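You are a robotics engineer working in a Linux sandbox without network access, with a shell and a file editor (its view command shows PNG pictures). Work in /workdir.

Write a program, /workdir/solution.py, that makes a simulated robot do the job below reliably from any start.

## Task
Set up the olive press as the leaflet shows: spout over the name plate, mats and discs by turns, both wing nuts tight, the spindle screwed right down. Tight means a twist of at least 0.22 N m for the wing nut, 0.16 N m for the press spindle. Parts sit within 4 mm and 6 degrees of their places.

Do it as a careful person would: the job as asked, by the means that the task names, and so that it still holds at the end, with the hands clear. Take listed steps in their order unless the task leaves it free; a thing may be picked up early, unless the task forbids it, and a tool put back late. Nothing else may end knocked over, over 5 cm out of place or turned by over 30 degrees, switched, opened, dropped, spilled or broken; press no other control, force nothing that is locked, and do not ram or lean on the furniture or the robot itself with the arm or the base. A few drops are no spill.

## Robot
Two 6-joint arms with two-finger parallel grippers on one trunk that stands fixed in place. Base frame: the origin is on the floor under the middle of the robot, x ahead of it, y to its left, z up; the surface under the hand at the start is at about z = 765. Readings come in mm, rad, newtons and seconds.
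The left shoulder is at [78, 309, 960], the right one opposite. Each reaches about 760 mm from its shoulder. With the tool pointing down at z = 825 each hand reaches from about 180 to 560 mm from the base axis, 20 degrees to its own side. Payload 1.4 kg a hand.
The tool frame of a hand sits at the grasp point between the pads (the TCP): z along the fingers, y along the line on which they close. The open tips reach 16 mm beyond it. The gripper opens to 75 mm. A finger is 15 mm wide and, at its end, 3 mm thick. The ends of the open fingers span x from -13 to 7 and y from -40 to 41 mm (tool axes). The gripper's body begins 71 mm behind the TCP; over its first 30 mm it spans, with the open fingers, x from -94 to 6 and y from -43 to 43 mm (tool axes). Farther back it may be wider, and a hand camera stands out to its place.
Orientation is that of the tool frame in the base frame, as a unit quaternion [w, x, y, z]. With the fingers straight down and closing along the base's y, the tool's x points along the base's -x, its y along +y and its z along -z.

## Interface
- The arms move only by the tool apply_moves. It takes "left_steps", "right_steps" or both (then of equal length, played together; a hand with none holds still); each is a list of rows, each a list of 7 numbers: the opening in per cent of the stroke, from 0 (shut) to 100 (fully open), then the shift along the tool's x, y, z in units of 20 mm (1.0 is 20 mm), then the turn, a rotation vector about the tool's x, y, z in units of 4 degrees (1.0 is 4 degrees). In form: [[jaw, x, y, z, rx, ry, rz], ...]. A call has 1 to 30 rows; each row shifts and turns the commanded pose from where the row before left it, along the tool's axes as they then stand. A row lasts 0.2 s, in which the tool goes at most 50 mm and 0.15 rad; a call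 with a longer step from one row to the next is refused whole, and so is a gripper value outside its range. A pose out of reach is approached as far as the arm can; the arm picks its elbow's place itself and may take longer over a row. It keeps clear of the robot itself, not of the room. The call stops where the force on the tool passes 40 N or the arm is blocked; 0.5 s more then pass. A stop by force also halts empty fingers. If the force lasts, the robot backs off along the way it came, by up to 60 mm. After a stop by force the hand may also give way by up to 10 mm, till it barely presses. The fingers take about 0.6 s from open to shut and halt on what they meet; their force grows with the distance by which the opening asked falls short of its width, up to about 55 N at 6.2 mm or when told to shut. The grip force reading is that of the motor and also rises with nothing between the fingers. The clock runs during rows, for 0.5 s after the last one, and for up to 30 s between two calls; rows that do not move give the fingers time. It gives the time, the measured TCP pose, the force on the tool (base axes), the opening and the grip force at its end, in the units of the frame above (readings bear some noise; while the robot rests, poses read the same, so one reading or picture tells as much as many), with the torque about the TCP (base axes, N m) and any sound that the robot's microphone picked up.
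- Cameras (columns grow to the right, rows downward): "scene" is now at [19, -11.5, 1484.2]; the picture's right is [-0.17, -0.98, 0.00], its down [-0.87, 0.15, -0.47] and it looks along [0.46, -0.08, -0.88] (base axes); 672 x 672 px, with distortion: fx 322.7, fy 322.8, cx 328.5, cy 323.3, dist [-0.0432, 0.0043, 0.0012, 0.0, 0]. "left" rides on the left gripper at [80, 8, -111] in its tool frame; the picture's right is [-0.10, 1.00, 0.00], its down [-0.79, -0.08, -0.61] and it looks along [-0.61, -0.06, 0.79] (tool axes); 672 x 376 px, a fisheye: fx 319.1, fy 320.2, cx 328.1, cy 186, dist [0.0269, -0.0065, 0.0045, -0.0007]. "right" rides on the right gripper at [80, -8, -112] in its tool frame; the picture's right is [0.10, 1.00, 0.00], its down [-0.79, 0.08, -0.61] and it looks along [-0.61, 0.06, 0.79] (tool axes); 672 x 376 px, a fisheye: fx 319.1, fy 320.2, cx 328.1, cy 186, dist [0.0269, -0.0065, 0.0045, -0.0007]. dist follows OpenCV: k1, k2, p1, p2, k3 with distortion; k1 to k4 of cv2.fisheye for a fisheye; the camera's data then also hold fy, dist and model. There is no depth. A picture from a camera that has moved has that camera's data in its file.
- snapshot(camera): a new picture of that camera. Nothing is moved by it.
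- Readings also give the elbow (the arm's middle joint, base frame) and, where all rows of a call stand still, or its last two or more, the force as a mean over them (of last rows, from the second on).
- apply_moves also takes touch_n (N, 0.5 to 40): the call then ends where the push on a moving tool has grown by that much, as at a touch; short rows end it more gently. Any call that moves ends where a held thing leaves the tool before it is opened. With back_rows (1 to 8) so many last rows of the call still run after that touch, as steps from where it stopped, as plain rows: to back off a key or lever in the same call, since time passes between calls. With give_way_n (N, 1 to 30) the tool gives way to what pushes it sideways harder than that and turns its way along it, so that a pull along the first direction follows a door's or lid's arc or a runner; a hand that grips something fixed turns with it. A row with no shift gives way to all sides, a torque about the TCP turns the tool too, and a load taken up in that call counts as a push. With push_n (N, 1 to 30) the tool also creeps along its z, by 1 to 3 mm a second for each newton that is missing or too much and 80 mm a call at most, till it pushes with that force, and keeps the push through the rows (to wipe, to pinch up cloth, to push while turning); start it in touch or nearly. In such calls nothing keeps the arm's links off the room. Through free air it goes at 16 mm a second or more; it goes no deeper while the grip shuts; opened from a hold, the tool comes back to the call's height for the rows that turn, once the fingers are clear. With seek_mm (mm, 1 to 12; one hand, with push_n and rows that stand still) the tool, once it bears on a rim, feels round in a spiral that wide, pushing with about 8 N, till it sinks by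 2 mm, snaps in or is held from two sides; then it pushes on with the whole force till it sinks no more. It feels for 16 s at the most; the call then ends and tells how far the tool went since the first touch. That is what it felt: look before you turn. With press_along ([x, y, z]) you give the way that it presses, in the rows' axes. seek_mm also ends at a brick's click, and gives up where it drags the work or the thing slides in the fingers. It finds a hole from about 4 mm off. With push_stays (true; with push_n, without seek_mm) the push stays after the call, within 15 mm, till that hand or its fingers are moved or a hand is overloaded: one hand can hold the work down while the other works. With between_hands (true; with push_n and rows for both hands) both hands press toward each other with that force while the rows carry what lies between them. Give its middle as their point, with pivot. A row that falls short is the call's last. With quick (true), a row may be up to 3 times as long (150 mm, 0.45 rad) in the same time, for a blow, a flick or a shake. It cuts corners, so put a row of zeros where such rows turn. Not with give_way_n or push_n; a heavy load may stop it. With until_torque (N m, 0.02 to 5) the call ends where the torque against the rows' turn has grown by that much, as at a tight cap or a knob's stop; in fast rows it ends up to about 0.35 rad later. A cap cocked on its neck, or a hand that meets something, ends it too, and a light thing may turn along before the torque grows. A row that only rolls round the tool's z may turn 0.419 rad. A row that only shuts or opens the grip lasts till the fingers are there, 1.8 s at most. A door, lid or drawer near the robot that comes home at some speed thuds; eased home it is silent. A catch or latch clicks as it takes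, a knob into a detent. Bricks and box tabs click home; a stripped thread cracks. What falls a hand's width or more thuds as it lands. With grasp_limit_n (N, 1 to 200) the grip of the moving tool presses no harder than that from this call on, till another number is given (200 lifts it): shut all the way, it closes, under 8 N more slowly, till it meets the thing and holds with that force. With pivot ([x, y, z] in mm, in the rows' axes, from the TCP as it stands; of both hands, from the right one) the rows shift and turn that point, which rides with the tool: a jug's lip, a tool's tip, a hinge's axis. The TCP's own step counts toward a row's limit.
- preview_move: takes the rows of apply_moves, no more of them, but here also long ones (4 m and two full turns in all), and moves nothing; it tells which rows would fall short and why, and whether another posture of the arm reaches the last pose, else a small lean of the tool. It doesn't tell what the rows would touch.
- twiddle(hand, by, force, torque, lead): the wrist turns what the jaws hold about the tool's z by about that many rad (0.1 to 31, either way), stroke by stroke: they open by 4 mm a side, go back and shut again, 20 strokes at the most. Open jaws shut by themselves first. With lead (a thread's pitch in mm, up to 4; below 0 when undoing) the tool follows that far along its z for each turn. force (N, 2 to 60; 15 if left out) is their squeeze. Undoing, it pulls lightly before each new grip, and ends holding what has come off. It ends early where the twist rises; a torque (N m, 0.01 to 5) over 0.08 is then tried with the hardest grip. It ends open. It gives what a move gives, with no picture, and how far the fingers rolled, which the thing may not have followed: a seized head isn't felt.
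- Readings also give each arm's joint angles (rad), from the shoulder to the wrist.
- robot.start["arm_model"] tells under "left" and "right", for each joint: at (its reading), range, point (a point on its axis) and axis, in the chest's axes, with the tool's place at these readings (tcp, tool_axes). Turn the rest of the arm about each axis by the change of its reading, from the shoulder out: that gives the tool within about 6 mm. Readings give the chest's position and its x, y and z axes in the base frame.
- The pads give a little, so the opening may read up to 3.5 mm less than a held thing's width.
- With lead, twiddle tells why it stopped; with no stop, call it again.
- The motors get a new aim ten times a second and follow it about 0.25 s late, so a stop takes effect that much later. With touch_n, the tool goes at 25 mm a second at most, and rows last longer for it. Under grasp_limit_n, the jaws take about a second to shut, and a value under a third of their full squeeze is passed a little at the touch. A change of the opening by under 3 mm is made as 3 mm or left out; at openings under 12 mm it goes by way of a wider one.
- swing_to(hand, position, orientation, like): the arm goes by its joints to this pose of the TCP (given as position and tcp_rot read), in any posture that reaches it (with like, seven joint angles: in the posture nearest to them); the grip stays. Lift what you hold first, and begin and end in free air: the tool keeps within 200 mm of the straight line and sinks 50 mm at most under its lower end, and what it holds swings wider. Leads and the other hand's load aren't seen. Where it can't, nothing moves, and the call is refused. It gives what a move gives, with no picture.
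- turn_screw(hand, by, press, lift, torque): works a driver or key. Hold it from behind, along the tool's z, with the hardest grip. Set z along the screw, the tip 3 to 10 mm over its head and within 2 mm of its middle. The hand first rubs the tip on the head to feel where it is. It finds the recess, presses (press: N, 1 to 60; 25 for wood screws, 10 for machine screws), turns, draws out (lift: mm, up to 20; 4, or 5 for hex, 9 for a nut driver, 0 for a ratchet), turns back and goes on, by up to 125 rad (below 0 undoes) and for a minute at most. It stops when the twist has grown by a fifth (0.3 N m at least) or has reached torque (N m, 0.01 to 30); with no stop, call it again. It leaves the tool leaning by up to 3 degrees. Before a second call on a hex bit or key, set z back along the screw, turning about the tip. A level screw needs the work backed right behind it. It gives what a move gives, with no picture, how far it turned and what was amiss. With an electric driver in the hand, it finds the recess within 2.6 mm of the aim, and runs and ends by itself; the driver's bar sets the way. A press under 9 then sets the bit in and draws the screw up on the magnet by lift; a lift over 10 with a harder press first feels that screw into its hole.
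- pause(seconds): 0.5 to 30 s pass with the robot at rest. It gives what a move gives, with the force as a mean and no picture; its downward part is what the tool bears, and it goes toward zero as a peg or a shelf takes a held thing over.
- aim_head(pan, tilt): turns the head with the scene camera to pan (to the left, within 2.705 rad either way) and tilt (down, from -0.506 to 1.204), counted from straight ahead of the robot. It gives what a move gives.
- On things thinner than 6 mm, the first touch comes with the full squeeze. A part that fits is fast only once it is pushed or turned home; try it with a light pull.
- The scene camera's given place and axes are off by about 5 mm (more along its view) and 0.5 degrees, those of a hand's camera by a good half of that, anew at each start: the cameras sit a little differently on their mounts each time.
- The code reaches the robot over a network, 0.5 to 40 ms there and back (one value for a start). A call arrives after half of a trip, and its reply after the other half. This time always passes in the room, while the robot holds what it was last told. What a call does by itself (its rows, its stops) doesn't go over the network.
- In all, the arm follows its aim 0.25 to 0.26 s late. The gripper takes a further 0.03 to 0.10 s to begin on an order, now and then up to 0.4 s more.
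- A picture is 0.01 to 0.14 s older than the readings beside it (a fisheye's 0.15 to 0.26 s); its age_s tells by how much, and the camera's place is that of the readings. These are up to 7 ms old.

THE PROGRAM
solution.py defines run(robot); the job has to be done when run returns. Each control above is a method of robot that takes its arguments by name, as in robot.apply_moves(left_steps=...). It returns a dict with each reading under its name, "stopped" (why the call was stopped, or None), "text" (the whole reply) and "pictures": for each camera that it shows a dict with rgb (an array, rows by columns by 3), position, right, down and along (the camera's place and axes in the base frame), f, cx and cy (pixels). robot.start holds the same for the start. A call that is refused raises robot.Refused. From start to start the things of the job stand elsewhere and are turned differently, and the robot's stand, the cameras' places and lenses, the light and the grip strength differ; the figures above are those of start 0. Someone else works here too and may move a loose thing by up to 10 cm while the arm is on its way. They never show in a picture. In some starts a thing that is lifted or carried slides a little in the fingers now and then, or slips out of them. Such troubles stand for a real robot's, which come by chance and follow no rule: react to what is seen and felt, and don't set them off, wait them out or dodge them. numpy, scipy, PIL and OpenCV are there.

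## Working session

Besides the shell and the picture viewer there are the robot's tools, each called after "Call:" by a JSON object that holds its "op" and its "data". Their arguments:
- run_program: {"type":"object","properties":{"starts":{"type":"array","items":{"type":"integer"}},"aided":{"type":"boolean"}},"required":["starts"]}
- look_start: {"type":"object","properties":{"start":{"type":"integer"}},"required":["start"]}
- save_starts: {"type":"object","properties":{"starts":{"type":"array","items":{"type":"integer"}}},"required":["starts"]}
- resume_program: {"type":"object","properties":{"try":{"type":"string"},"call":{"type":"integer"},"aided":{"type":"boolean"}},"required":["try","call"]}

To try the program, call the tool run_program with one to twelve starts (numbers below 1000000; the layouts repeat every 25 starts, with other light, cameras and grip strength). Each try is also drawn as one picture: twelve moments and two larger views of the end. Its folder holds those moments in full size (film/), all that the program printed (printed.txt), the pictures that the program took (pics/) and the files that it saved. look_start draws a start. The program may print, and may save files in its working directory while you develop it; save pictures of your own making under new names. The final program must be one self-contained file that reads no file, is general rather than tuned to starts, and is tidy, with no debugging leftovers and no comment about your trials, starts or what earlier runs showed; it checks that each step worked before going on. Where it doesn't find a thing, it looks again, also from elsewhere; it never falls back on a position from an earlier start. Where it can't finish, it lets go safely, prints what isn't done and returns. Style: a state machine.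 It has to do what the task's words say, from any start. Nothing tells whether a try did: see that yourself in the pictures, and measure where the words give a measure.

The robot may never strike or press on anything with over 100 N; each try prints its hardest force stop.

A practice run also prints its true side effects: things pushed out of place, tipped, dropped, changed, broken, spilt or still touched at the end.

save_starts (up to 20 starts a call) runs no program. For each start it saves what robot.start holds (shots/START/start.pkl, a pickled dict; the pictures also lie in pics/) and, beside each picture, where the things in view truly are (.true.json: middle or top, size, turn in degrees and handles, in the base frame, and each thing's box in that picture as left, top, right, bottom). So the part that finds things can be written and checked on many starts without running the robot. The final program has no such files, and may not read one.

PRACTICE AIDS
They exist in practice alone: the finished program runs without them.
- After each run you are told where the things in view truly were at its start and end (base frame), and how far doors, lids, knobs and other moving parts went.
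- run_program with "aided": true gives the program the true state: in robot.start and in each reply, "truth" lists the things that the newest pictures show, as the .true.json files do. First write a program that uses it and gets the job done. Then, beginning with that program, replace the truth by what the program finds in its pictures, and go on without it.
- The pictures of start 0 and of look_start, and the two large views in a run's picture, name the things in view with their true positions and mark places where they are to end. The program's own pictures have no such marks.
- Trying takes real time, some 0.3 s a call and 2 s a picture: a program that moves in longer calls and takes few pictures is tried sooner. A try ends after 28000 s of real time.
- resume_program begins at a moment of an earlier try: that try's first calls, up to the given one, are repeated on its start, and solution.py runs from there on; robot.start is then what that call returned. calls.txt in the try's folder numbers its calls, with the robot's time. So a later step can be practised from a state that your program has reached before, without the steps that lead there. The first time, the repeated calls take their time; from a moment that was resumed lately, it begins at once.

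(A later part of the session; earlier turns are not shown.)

```bash
cd /workdir && cat src/65_moves.py src/35_hand.py; cat tmp/harness.py; cat tools/b.py
```

```text
# ------------------------------------------------------------------ choosing arms and grips

STAND_OFF, HOVER, FIRST_TURN = 40.0, 12.0, 60


class Hold(collections.namedtuple("Hold", "arm grip turn opening way")):
    """How a part is taken, and the way, in the tool's axes, by which the open fingers leave it."""

    def back(self, T, distance=STAND_OFF):
        return T @ pose(p=distance * self.way)


def effort(arm, tools):
    """The cost of tool poses near the arm's limits or like those at which something went wrong."""
    ease = ease_of(*arm.joints(tools))
    wariness = sum(6 * np.exp(-np.sum((tools - T) ** 2 @ [12, 12, 12, 70.0 ** -2], -1)) for T in arm.mishaps)
    return np.where(ease > 1, np.maximum(24 - ease, 0) ** 2 / 45 + wariness, np.inf)


def tightness(gap):
    return np.where(gap > 0.2, 0.5 * np.maximum(4 - gap, 0) ** 2, np.inf)


class Berth:
    """A pose in which a part lies or is to lie, and the cost there of each arm, grip and equal turn of the part."""

    def __init__(self, arms, room, body, grips, turns, rises, swing=0):
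        self.arms, self.room, self.body, self.grips, self.turns, self.rises = arms, room, body, grips, turns, rises
        held = turns @ np.array([grip.T for grip in grips])[:, None]
        self.tools = raised(body.T @ held, rises[0])
        self.stations = [raised(body.T @ held, dz) for dz in np.linspace(*rises, 4)[1:]]
        self.stations += [body.T @ turn @ held for turn in headings(-swing, 0, 20)]
        lowest = self.tools[..., 2, 3] + np.array([(T[:, 2, :3] @ hull_at(round(grip.width) + 8).corners.T).min(1)
                                                   for T, grip in zip(self.tools, grips)])
        self.floor = tightness(lowest - TABLE)
        common = np.array([grip.cost for grip in grips])[:, None] + 12 * self.tools[..., 2, 1] ** 2 + self.floor
        self.cost = np.array([effort(arm, np.array([self.tools, *self.stations[2:]])).max(0) + common for arm in arms])
        self.holds = {}

    def check(self, index):
        """Adds to one cost what nearness to other things costs; tells whether that was known already."""
        if index in self.holds:
            return True
        arm, grip, turn, T = self.arms[index[0]], self.grips[index[1]], self.turns[index[2]], self.tools[index[1:]]
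        carried = min(self.room.hand_gap(station[index[1:]], grip.width) for station in [self.tools, *self.stations])
        part = Room([self.body.copy(T @ inv(grip.T))])
        best = (np.inf, None)
        ways = (unit(T[2, :3] * [1, 0, 1]), 0.0), (-UP, 0.5)
        for (way, detour), (spare, risk) in itertools.product(ways, ((16, 0.0), (8, 1.0))):
            hold = Hold(arm, grip, turn, min(grip.width + spare, STROKE), way)
            backs = [hold.back(T, d) for d in (0, 8, 20, STAND_OFF)]
            if tightness(carried) + detour + risk < best[0] and effort(arm, backs[-1]) < np.inf:
                cost = tightness(min(carried, *[self.room.hand_gap(back, hold.opening) for back in backs])) + detour + risk
                if cost < best[0] and min(part.hand_gap(back, hold.opening) for back in backs) > 0.2:
                    best = (cost, hold)
        self.cost[index] += best[0] - self.floor[index[1:]] - 1.0
        self.holds[index] = best[1]
        return False


def cheapest_chain(berths, legs):
    """The cost and the legs of the best way to take a part from the first berth to the second, by way of others."""
    table = np.array([berth.cost.min(2).ravel() for berth in berths])
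    while True:
        reached, came = np.r_[0.0, np.full(len(berths) - 1, np.inf)], {}
        for _ in range(legs):
            lifted = reached[:, None] + table
            total = lifted.min(0) + table + 12.0
            for i in np.flatnonzero(total.min(1) < reached - 1e-6):
                k = total[i].argmin()
                reached[i], came[i] = total[i, k], (lifted[:, k].argmin(), k)
        chain, known, i = [], True, 1
        while i in came:
            source, k = came[i]
            leg = []
            for j in (source, i):
                a, g = divmod(k, len(berths[j].grips))
                index = (a, g, berths[j].cost[a, g].argmin())
                known &= berths[j].check(index)
                table[j, k] = berths[j].cost[a, g].min()
                leg.append((berths[j], berths[j].holds[index]))
            chain, i = [leg] + chain, source
        if known:
            return reached[1], chain


def free_spots(world, room):
    """Places between the trays and on them that lie farthest from everything."""
    rims = np.vstack([apply(b.T, b.shape.beads[:, :3])[:, :2] for b in world.named("tray", "base")])
    spots = np.array(tiles(rims.min(0), rims.max(0), 15))
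    spots = spots[Delaunay(rims).find_simplex(spots[:, None, :2] + [(-40, 0), (40, 0), (0, -40), (0, 40)]).min(1) >= 0]
    clearance = np.array([np.linalg.norm(room.beads[:, :2] - spot[:2], axis=1).min() for spot in spots])
    for _ in range(3):
        spot = spots[clearance.argmax()]
        clearance[np.linalg.norm(spots - spot, axis=1) < 50] = 0
        yield spot + FELT * UP * (room.distance(spot[None] + 4 * UP) < 0)


def lift_height(room, body):
    return next((dz for dz in range(25, 110, 5) if room.load_gap(body.shape, raised(body.T, dz)) > 10), 110)


def plan_move(world, body, seat=None, rises=None):
    """The cost of bringing a part to its seat, or without one to a free spot, and the legs of the way."""
    part, arms = PARTS[body.name], world.arms
    room = Room(world.others(body))
    grips = part.grips + ([Grip(inv(body.local), body.holder.opening + 2)] if body.holder else [])
    start = Berth(arms, room, body, grips, part.turns, (0, lift_height(room, body)))
    if body.holder:
        index = (arms.index(body.holder), len(grips) - 1, 0)
        start.cost[:] = np.inf
        start.cost[index], start.holds[index] = 0.0, None

    def relays(drop):
        stays = [body.copy(moved(T, spot)) for spot in free_spots(world, room) for rest in part.rests if rest.steady
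                 for T in headings(0, rest.period, 20, rest.T)]
        return [Berth(arms, room, stay, grips, part.turns, (drop, drop + 30))
                for stay in stays if room.load_gap(stay.shape, raised(stay.T, 6)) > 4]

    if seat is None:
        for drop in (0, 6, 15, 35):
            plans = [plan for relay in relays(drop) for plan in [cheapest_chain([start, relay], 1)] if plan[1]]
            if plans:
                return min(plans, key=lambda plan: plan[0])
        return np.inf, []
    threaded = body.name in THREADS
    goal = Berth(arms, room, body.copy(seat), grips, ROUND if threaded else part.turns, rises, FIRST_TURN * threaded)
    cost, chain = cheapest_chain([start, goal], 1)
    for drop, good_enough in ((0, 30), (15, np.inf), (35, np.inf)):
        if cost >= good_enough:
            cost, chain = cheapest_chain([start, goal, *relays(drop)], 3)
    return cost, chain


def plan_stroke(berth, yaw, handicap):
    """The holds at both ends of the longest clockwise stroke for a nut or the spindle, and its angle."""
    steps = len(ROUND)
    firsts = [int(np.ceil(np.degrees(yaw) / 10)) + half for half in (0, steps // 2)]
    order = (np.array(firsts)[:, None] - np.arange(16)) % steps
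    extra = np.array([[handicap(arm, grip) for grip in berth.grips] for arm in berth.arms])
    while True:
        mean = np.cumsum(berth.cost[:, :, order], 3) / np.arange(1, 17)
        worth = 10.0 * np.arange(16) - 6 * mean - extra[:, :, None, None] - np.where(np.arange(16) < 3, np.inf, 0)
        a, g, half, n = np.unravel_index(worth.argmax(), worth.shape)
        if worth.max() == -np.inf:
            raise Setback("no hold to turn the %s by" % berth.body.name)
        if all([berth.check((a, g, i)) for i in order[half, :n + 1]]):
            first, last = (berth.holds[a, g, order[half, i]] for i in (0, n))
            return first._replace(turn=TWOFOLD[half]), last, 10 * n - (-np.degrees(yaw)) % 10


# ------------------------------------------------------------------ the gripper

STROKE = 75.0
FINGER = (((7, -6), (0, 3), 13.5), ((7, -34), (0, 8.5), -16.0), ((7.5, -65), (2, 23.5), -54.0), ((7, -70), (3, 24), -72.0))


def finger_corners(opening):
    """The corners of the convex pieces of both fingers, in the tool's frame."""
    pieces = []
    for side in (1, -1):
        cuts = [[(x, side * (opening / 2 + y), z) for x in xs for y in ys] for xs, ys, z in FINGER]
        pieces += [np.array(a + b) for a, b in zip(cuts, cuts[1:])]
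    return pieces


def block_corners(xs, ys, zs):
    return np.array([(x, y, z) for x in xs for y in ys for z in zs], float)


class Hull:
    """The whole hand at one opening, as convex pieces."""

    def __init__(self, opening):
        ring = [(29 * np.cos(a) - 44, 29 * np.sin(a)) for a in np.arange(8) * np.pi / 4]
        pieces = finger_corners(opening) + [
            block_corners((6, -94), (-43, 43), (-63, -90)), block_corners((72, 106), (-22, 22), (-104, -140)),
            block_corners((-20, 80), (-12, 12), (-110, -128)), np.array([(x, y, z) for x, y in ring for z in (-86, -196)])]
        for side in (1, -1):
            pieces.append(np.array([(x, side * (opening / 2 + y), z) for x, z, ys in (
                (-47, -32, (2, 5)), (-47, -72, (2, 23)), (-94, -57, (2, 16)), (-94, -72, (2, 16))) for y in ys]))
        self.pieces, self.corners = pieces, np.unique(np.vstack(pieces), axis=0)
        planes = [np.unique(ConvexHull(p).equations.round(4), axis=0) for p in pieces]
        self.planes, self.firsts = np.vstack(planes), np.cumsum([0] + [len(p) for p in planes[:-1]])

    def distance(self, pts):
        return np.maximum.reduceat(self.planes[:, :3] @ pts.T + self.planes[:, 3:], self.firsts).min(0)


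hull_at = functools.lru_cache(None)(Hull)


def bulk(*boxes):
    """A part of the robot, with the margin that the robot keeps from itself."""
    s = Shape(20.0)
    for lo, hi in boxes:
        s.box(np.subtract(lo, 25), np.add(hi, 25))
        s.box_edges(np.subtract(lo, 25), np.add(hi, 25))
    return s


HAND_BULK = bulk(((-34, -47, -30), (8, 47, 14)), ((-94, -62, -90), (8, 62, -30)), ((-75, -32, -240), (106, 32, -90)))
FOREARM_BULK = bulk(((-45, -45, -40), (45, 45, FORE + 40)))
TRUNK = Body("trunk", bulk(((0, -370, TABLE), (130, 370, 980))), np.eye(4))


def finger_edges():
    s = Shape()
    g = STROKE / 2
    for side in (1, -1):
        s.spacing = 3.0
        s.line((6.76, side * (g + 2.8), 10), (6.27, side * (g + 8.13), -16), (0, side, 0), hint=DARK, **PAINTED)
        s.line((6.27, side * (g + 8.84), -16), (7.49, side * (g + 23.17), -54), (0, side, 0), hint=DARK, **PAINTED)
        s.line((-9.71, side * g, 10), (-46.78, side * (g + 2.08), -32), (-1, 0, 1), hint=DARK, **PAINTED)
        s.spacing = 0.6
        s.line((5.76, side * (g - 0.3), 13.32), (6.76, side * (g + 1), 13.32), UP, hint=DARK, crease=6.0, **PAINTED)
    return s


def camera_mount(picture, tool):
    """The hand camera's true pose on the tool, from a picture of the open fingers."""
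    view = View(picture)
    view.T = inv(tool) @ view.T
    cov = block_diag(spread(2.5, 2.5, 0.25, 0.25), FIXED)
    fit(view, [Body("fingers", finger_edges(), np.eye(4))], cov, reaches=(20, 12, 12, 6, 4, 3, 2, 2))
    return view.T


# ===== DEV HARNESS =====
import resource, pickle, time, traceback, io, base64, zlib, sys
np.set_printoptions(precision=1,suppress=True,linewidth=190)
U6=np.array([1,1,1,57.3,57.3,57.3])
NAMES={'press part tray':'tray','olive press base':'base','oil pan':'pan','centre pin':'pin','steel disc':'disc','filled olive mat':'mat','pressing block':'block','cross beam':'beam','wing nut':'nut','press spindle':'spindle'}
G_=globals()
class Rec:
    def __init__(s,r): s.r=r; s.start=r.start; s.Refused=r.Refused; s.log=[]; s.last=r.start; s.n=0; s.truth=None; s.trace=open('trace.txt','w',buffering=1)
    def apply_moves(s,**k):
        if s.n>=G_.get('LAST',1e9): raise Halt
        s.n+=1; s.last=L=s.r.apply_moves(**k); h='left' if 'left_steps' in k else 'right'
        s.trace.write('%d %s %s rows%d %s pos%s open %.1f grip %.0f F%s tz %.2f\n'%(s.n,h[0],'<'.join(f.name for f in traceback.extract_stack()[-3:-8:-1] if f.name not in('follow','trace','w','run')),len(k[h+'_steps']),{a:b for a,b in k.items() if 'steps' not in a} or '',L[h+'_position'],L[h+'_opening'],L[h+'_gripper_force'],L[h+'_wrist_force'],L[h+'_ft_torque'][2]))
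        if L['stopped']: print('  STOP',s.n,L['stopped'][:130])
        if 'out of reach' in L['text']: print('  SHORT',s.n,[l for l in L['text'].split('\n') if 'out of reach' in l][0][-130:])
        if G_.get('TEXT'): s.trace.write(L['text'][:600]+'\n')
        for l in L['text'].split('\n'):
            if 'sound' in l or 'heard' in l: print('  SOUND',s.n,l)
        return L
    def swing_to(s,**k):
        s.n+=1; h=k['hand']; b=np.array(s.last[h+'_position'])
        try: s.last=L=s.r.swing_to(**k)
        except s.Refused as e: print('  SWING refused',s.n,str(e)[:200]); raise
        d=np.array(L[h+'_position'])-b; s.trace.write('%d %s swing %s open %.1f %s\n'%(s.n,h[0],d,L[h+'_opening'],L['stopped'] or ''))
        if L['stopped'] or np.linalg.norm(d)>6: print('  SWING',s.n,d,L['stopped'])
        return L
    def flush(s):
        with open('log%03d.pkl'%((len(s.log)-1)//60*60),'ab') as f: pickle.dump([s.log[-1]],f)
        s.log[-1]=None
    def aim_head(s,**k): s.n+=1; return s.r.aim_head(**k)
    def snapshot(s,camera):
        r=s.r.snapshot(camera=camera); s.n+=1; s.truth=r.get('truth'); p=dict(r['pictures'][camera]); p['rgb']=cv2.imencode('.webp',np.asarray(p['rgb'],np.uint8),[cv2.IMWRITE_WEBP_QUALITY,101 if LOSSLESS else 95])[1]
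        if s.log: s.flush()
        s.log.append(dict(pic=p,cam=camera,n=s.n,truth=s.truth)); return r
LOSSLESS=True
def table_():
    d={id(v):('g',k) for k,v in G_.items() if isinstance(v,(type,Shape)) and getattr(v,'__module__',None) in(Body.__module__,Grip.__module__)}
    d.update({id(v):('s',k) for k,v in SHAPES.items()}); d.update({id(v):('t',k) for k,v in enumerate(TRAYS)}); return d
def freeze(job):
    tb=table_()
    class P(pickle.Pickler):
        def persistent_id(s,o): return ('r',0) if o is job.robot else ('n',0) if isinstance(o,View) else tb.get(id(o))
    d=dict(job.__dict__)
    if d['berth']: b=d['berth']; d['berth']=Berth.__new__(Berth); d['berth'].body,d['berth'].rises=b.body,b.rises
    f=io.BytesIO(); P(f).dump(d); return zlib.compress(f.getvalue())
def thaw(blob,robot):
    class U(pickle.Unpickler):
        def persistent_load(s,i): return robot if i[0]=='r' else None if i[0]=='n' else {'g':G_,'s':SHAPES,'t':TRAYS}[i[0]][i[1]]
    job=Job.__new__(Job); job.__dict__.update(U(io.BytesIO(zlib.decompress(blob))).load()); a,b=job.world.arms; a.other,b.other=b,a
    for x in(a,b): x.__dict__.setdefault("mishaps",[])
    job.__dict__.setdefault("regrip",False); [x.__dict__.setdefault('angles',[s*x.q[0],x.q[1],0.,x.q[2],x.q[3],np.pi/2-s*x.q[4],-s*x.q[5]]) for x,s in ((a,1),(b,-1))]; job.troubles=0; return job
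class Halt(BaseException): pass
def halt(): raise Halt
def truth_of(R,b,base=None):
    T=[t for t in R.truth or [] if NAMES.get(t['name'])==b.name]
    if not T: return ''
    t=min(T,key=lambda t:np.linalg.norm(t['centre']-b.p)); return 'TRUE %s z%s y%d t%d'%(t['centre'][:2],t['foot_top_z'][0],t['yaw'],t['tilt'])
def at(b): return '%s y%.0f t%.1f'%(b.p,np.degrees(yaw_of(b.T)),tilt_of(b.T))
def instrument(R,states):
    t0=time.time()
    def wrap_(owner,name,after=None,before=None):
        f=getattr(owner,name) if owner else G_[name]
        def w(*a,**k):
            c=before(*a) if before else None
            r=f(*a,**k)
            if after: after(r,c,*a)
            return r
        w.__name__=name
        setattr(owner,name,w) if owner else G_.__setitem__(name,w)
    for n in('survey','choose','locate','pick','carry','set_down','fit','inspect','reach','screw','recover','finish'):
        def before(job,n=n):
            if not job.search: states[R.n,n]=freeze(job)
            if len(job.fitted)>=G_.get('UNTIL',99) or (G_.get('SURVEY') and n=='choose' and not job.search): raise Halt
            if n=='inspect' or n=='recover': pickle.dump(states,open('states.pkl','wb')); R.trace.write('RSS %d MB\n'%(resource.getrusage(0).ru_maxrss/1024))
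            if n in('choose','reach'): return
            x=''
            if n in('pick','fit','set_down','screw'):
                h=job.hold; T=job.part.T@h.turn@h.grip.T if n=='pick' else h.arm.T; z=T[:3,2]; x='%s w%d o%d p%.0f h%.0f'%(h.arm.hand,h.grip.width,h.opening,np.degrees(np.arccos(-z[2])),np.degrees(np.arctan2(z[1],z[0])))
            print('%d %ds %s %s %s'%(R.n,time.time()-t0,n.upper(),job.step.name if len(job.fitted)<len(STEPS) else '',x))
        wrap_(Job,n,before=before)
    def looked(v,c,W,arm,*a):
        R.log[-1].update(T=v.T,tool=arm.T,free=np.packbits(v.free),bodies=[(b.name,b.T) for b in W.bodies],seen=[(b.name,*s) for b,s in v.seen.items()])
        b=R.job.part; f=lambda b:'%s %.2f/%d'%(b.name,*v.seen.get(b,(0,0)))
        bad=' LOW '+','.join(f(x) for x in v.seen if v.refutes(x,25)) if any(v.refutes(x,25) for x in v.seen) else ''
        if len(R.job.fitted)<len(STEPS) and R.job.step.onto=='pin' and v.seen.get(R.job.receiver): bad=' '+f(R.job.receiver)+' %s'%R.job.mouth[:2]+bad
        if b and b in W.bodies and c is not None: print('  [%d]%s %s d%s %s %s%s'%(len(R.log)-1,arm.hand[0],f(b),'%.1f/%.1f'%tuple(np.linalg.norm((difference(b.T,c)*U6).reshape(2,3),axis=1)),at(b),truth_of(R,b),bad))
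        else: print('  [%d]%s'%(len(R.log)-1,arm.hand[0]),*[f(x) for x in W.named('tray','base')],bad)
    wrap_(World,'look',looked,lambda W,*a:R.job.part.T if R.job.part else None)
    wrap_(Search,'find',lambda r,c,S,*a:[print('  found',b.name,at(b)) for b in S.world.bodies[c:]],lambda S,*a:len(S.world.bodies))
    wrap_(None,'close_on',lambda r,c,h,T,s:print('  closed %.1f miss %s'%(h.arm.opening,h.arm.miss(T))))
    wrap_(None,'lower_into',lambda r,c,arm,S,m:print('  lower',r,'mouth',m,'from',c,'to',arm.miss(S)),lambda arm,S,m:arm.miss(moved(S,m)))
    wrap_(Arm,'settle',lambda r,c,arm,T,*a:a and print('  settle',R.n-c,end=''),lambda *a:R.n)
    wrap_(None,'start_thread',lambda r,c,arm,*a:(print('  thread',r,at(arm.held)),G_.get('HALT') and halt()))
    wrap_(None,'wind',lambda r,c,arm,ax,d,*a:print('  wind %s %.0f tz %.2f open %.1f'%(arm.hand[0],d,arm.torque[2],arm.opening)))
def run(robot):
    if 'ONLY' in G_: ALL=STEPS; Job.missing=lambda s,n:sum(t.name==n for t in ALL)-len(s.world.named(n)); G_['STEPS']=tuple(STEPS[i] for i in ONLY)
    R=Rec(robot); states={}; instrument(R,states); out=sys.stdout
    with open('log.txt','w',buffering=1) as f, contextlib.redirect_stdout(f):
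        try:
            if 'BLOB' in G_:
                R.job=job=thaw(base64.b64decode(BLOB),R); R.n=RESUME[0]; job.view=job.world.arms[0].view() if 0 else View(VIEWPIC(robot)); first=[getattr(job,RESUME[1])]; sv=job.survey
                job.survey=lambda:(job.__dict__.pop('survey'),first[0])[1]
            else: R.job=job=Job(R)
            job.run()
        except Halt: pass
        except Exception: traceback.print_exc(file=f)
    R.log and R.flush(); pickle.dump(states,open('states.pkl','wb'))
def VIEWPIC(robot): return dict(rgb=np.zeros((376,672,3)),f=319,cx=328,cy=186,model='fisheye',dist=[.027,0,0,0],right=[1,0,0],down=[0,1,0],along=[0,0,1],position=[0,0,0])
# b.py [final] [UNTIL=n] [SURVEY=1] [RUN call [state]] : build solution.py
import sys,glob,pickle,base64
A=sys.argv[1:]; s=''.join(open(f).read() for f in sorted(glob.glob('/workdir/src/*.py')))
if 'final' not in A:
    s+=open('/workdir/tmp/harness.py').read()+''.join(a+'\n' for a in A if '=' in a); A=[a for a in A if '=' not in a]
    if A:
        d=sorted(glob.glob('/workdir/runs/*%s*/'%A[0]))[-1]; S=pickle.load(open(d+'states.pkl','rb')); k=[k for k in S if k[0]==int(A[1]) and (len(A)<3 or k[1]==A[2])][0]
        s+='RESUME=%r\nBLOB=%r\n'%(k,base64.b64encode(S[k]).decode()); print(d,k)
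compile(s,'s','exec'); open('/workdir/solution.py','w').write(s)
```

```bash
cd /workdir && ls runs | tail -25; cat tools/sub.py; cat tools/tq.py; cat tools/tq2.py; cat tools/lg.sh; cat tools/tr.sh; df -h . | tail -1
```

```text
033_start112
033_start114
033_start119
033_start120
033_start122
034_start108
034_start109
034_start115
034_start118
034_start123
034_start128
034_start141
034_start142
035_start125
035_start129
035_start131
035_start135
035_start137
035_start138
035_start144
035_start145
035_start146
035_start149
036_start146
037_start135
def sub(f,a,b):
    f=f if '/' in f else __import__('glob').glob('/workdir/src/%s*'%f)[0]
    s=open(f).read(); assert s.count(a)==1,(f,s.count(a),a); open(f,'w').write(s.replace(a,b))
# tq.py RUN : final torque of each tighten sequence
import sys,glob,re
for d in sorted(glob.glob('/workdir/runs/%s*/'%sys.argv[1])):
    out=[];cur=[]
    for l in open(d+'trace.txt'):
        if 'tighten' in l: cur.append((float(l.split()[-1]),float(re.search(r'open (\S+)',l).group(1)),l.split()[0]))
        elif cur: out.append('%s:%.2f/n%d/o%+.1f'%(cur[-1][2],cur[-1][0],len(cur),cur[-1][1]-cur[0][1])); cur=[]
    print(d.split('/')[-2],*out)
import sys,re,glob
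for d in sorted(glob.glob('/workdir/runs/%s*/'%sys.argv[1])):
  L=open(d+'log.txt').read().split('\n')
  for i,l in enumerate(L):
    m=re.search(r'SCREW (\w)\w+ (\w)\w+ w(\d+) o\d+ p(\d+) h(-?\d+)',l)
    if m and (len(sys.argv)<3 or m.group(1)==sys.argv[2]):
        y=re.search(r'\] y(-?\d+)',L[i-1]); t=[]
        for k in L[i+1:]:
            if re.match(r'\d+ \d+s',k) or '[' in k[:4]: break
            w=re.search(r'wind \w (\d+) tz (\S+)',k)
            if w and int(w.group(1))<=6: t.append('%d'%(100*float(w.group(2))))
        if t: print(d[-4:-1],m.group(1),m.group(2),'w'+m.group(3),(int(m.group(5))-int(y.group(1))+90)%180-90,'p'+m.group(4),':',*t)
#!/bin/bash
# lg.sh RUN from to [grep]
d=$(ls -d /workdir/runs/*$1* | tail -1); sed -n "${2:-1},${3:-9999}p" $d/log.txt | grep -E "${4:-.}" | sed 's/  */ /g; s/\[ /[/g; s/ \]/]/g; s/\([0-9]\)\.\([] ]\)/\1\2/g; s/-0\([] ]\)/0\1/g; s/\.0\([], ]\)/\1/g; s/,//g; s/TRUE/T/' | cut -c1-${W:-150}
#!/bin/bash
awk -v a=$2 -v b=$3 '$1+0>=a && $1+0<=b' /workdir/runs/$1/trace.txt | sed "s/{'grasp_limit_n': \([0-9]*\)}/g\1/; s/{'until_torque.*}/UT/; s/, / /g; s/  */ /g" | cut -c1-140
/dev/vda        252G  5.4G   76G   7% /
```

```bash
cd /workdir && python tools/tq2.py 035 | cut -c1-150; cat runs/037_start135/printed.txt | head -60; ls runs/037_start135; grep -h "wind . [0-9][0-9]" runs/035_start135/log.txt | awk '{printf "%s%s:%s ",$2,$3,$5}'
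```

```text
125 n r w19 23 p44 : 16 31 32 43 37 42 42 44 41 44 40 36 53
125 n r w19 23 p30 : 20 35 34 41 44 53
125 s l w24 0 p55 : 20 31 31 35 23 25 24 15 30 28 30 37 28 39 44
129 n l w19 -23 p50 : 30 50
129 n r w19 24 p25 : 16 28 26 39 21 23 32 28 26 50
129 s l w24 15 p55 : 15 24 28 31 31 28 46
131 n r w19 23 p45 : 32 24 31 38 39 49
131 n r w19 24 p35 : 18 40 26 33 41 41 50
131 s r w24 14 p45 : 25 23 24 35 27
135 n l w19 -27 p50 : 19 24 46 31 38 41 45 89
135 n r w19 -23 p45 : 14 37 24 37 44 41 50
135 s r w24 1 p50 : 23 23 28 26 37 26 38 32 38 24 18 15 48
137 n l w19 -26 p50 : 17 23 32 28 34 43 50
137 n r w19 -23 p40 : 23 28 34 60
137 s r w24 9 p45 : 25 25 26 55
138 n l w19 -26 p50 : 25 24 60
138 n r w19 -23 p30 : 20 30 33 34 38 45 55
138 s r w24 14 p50 : 35 34 27 28 64
144 n l w19 -24 p55 : 14 41 24 70
144 n r w19 -25 p40 : 22 28 32 59
144 s r w24 0 p45 : 26 25 28 28 38 45
145 n r w19 22 p45 : 23 25 63
145 n r w19 14 p35 : 16 21 31 71
145 s l w24 15 p55 : 23 34 37 28 36 28 41 48
146 n r w19 -24 p50 : 19 24 28 31 53
146 n r w19 24 p25 : 28 31 38 41 40 48
146 s r w24 -15 p40 : 26 20 26 31 33 63
149 n l w19 22 p50 : 23 43 30 28 54
149 n r w19 -24 p30 : 15 24 33 59
149 s r w24 12 p55 : 34 30 26 35 26 34 53
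[507.9, 13.7, 936.1] [1.2, -4.6, 0.3] [0.09, 0.04, 0.45] [0.703, 0.552, 0.0, 1.478, 0.387, 2.152, 0.571]
still1 [1.1, -2.2, 0.9] [0.09, 0.04, 0.28] 18.4 turn 0.05
still1 [0.3, -2.5, 1.4] [0.06, 0.07, 0.27] 18.4 turn -0.05
still4 [1.3, -3.2, 1.6] [0.19, 0.06, 0.3] 18.4 turn -0.16
STEP [1.1, -2.4, 1.9] [0.1, 0.08, 0.33] 18.4 turn -1.39
still1 [0.9, -2.7, 1.8] [0.13, 0.11, 0.31] 18.4 turn -1.39
still1 [2.0, -2.7, 1.6] [0.07, 0.14, 0.33] 18.4 turn -1.49
still4 [0.6, -2.8, 1.5] [0.12, 0.11, 0.26] 18.4 turn -1.59
STEP [-3.3, 0.6, 0.8] [0.19, 0.02, 0.33] 18.4 turn -2.93
still1 [0.6, -3.3, 2.0] [0.26, 0.18, 0.38] 18.4 turn -2.93
still1 [0.3, -1.5, 1.9] [0.17, 0.11, 0.31] 18.4 turn -2.93
still4 [0.7, -3.0, 2.3] [0.13, 0.1, 0.26] 18.4 turn -3.03
STEP [1.5, -3.1, 1.1] [0.12, 0.1, 0.4] 18.7 turn -4.06
still1 [0.7, -2.3, 1.3] [0.1, 0.11, 0.33] 18.4 turn -4.16
still1 [-0.2, -2.5, 1.5] [0.09, 0.1, 0.37] 18.4 turn -4.26
still4 [0.6, -2.3, 2.1] [0.0, 0.1, 0.24] 18.4 turn -4.26
STEP [2.8, -5.7, 3.1] [0.11, 0.08, 0.58] 18.7 turn -5.59
still1 [0.9, -3.2, 2.4] [0.05, 0.17, 0.4] 18.7 turn -5.59
still1 [0.7, -2.1, 2.6] [0.09, 0.18, 0.34] 18.7 turn -5.70
still4 [0.2, -2.5, 2.1] [0.07, 0.11, 0.31] 18.7 turn -5.70
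STEP [2.2, -4.3, 0.7] [0.16, -0.05, 0.54] 18.7 turn -6.98
still1 [1.1, -3.1, 0.8] [0.15, 0.08, 0.39] 18.7 turn -7.08
still1 [-0.2, -3.2, 1.5] [0.14, 0.15, 0.39] 18.7 turn -7.18
still4 [0.9, -3.5, 1.3] [0.06, 0.07, 0.32] 18.7 turn -7.13
BACK [0.8, -2.2, 1.1] [0.14, -0.04, 0.23] 18.7 turn -7.03
BACK [-0.7, -0.3, 0.1] [0.13, -0.08, 0.12] 18.4 turn -6.52
BACK [-0.3, -0.1, 0.4] [0.22, -0.1, 0.02] 18.4 turn -5.44
BACK [0.2, 0.7, -0.2] [0.08, -0.01, -0.14] 18.4 turn -4.52
BACK [-1.5, 1.0, -0.7] [0.02, 0.03, -0.2] 18.4 turn -3.50
BACK [-1.3, 1.8, -0.2] [0.03, 0.02, -0.22] 18.4 turn -2.32
calls.txt
film
film.png
printed.txt
solution.py
r60:0.07 r90:0.10 r70:0.10 l120:0.05 l69:0.04 l112:0.07 l74:0.09 l105:0.04 l67:0.10 l113:0.12 l66:0.02 l115:0.10 l65:0.00 l115:0.03 l67:0.04 l112:0.12 l68:0.08 l112:0.04 l73:0.07 l106:0.05 l74:0.05 l107:0.05 l66:0.01 l114:0.03 r60:0.03 r80:0.08 r72:0.06 r109:0.06 r72:0.05 r108:0.11 r72:0.05 r109:0.06 r72:0.05 r108:0.08 r141:0.04 r111:0.06 r109:0.10 r72:0.08 r109:0.02 r72:0.04 r109:0.03 r72:0.06 r109:0.03 r71:0.01 r109:0.07 r71:0.03 r109:0.04 r60:0.08 l100:0.08 r111:0.04 l91:0.11 r110:0.07 r51:0.05 r111:0.04 l91:0.04 r121:0.05 r70:0.11 r111:0.10 r70:0.01 r111:0.03 r70:0.06 r111:0.08 r71:0.07 r111:0.06 r70:0.14 r111:0.01 
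```

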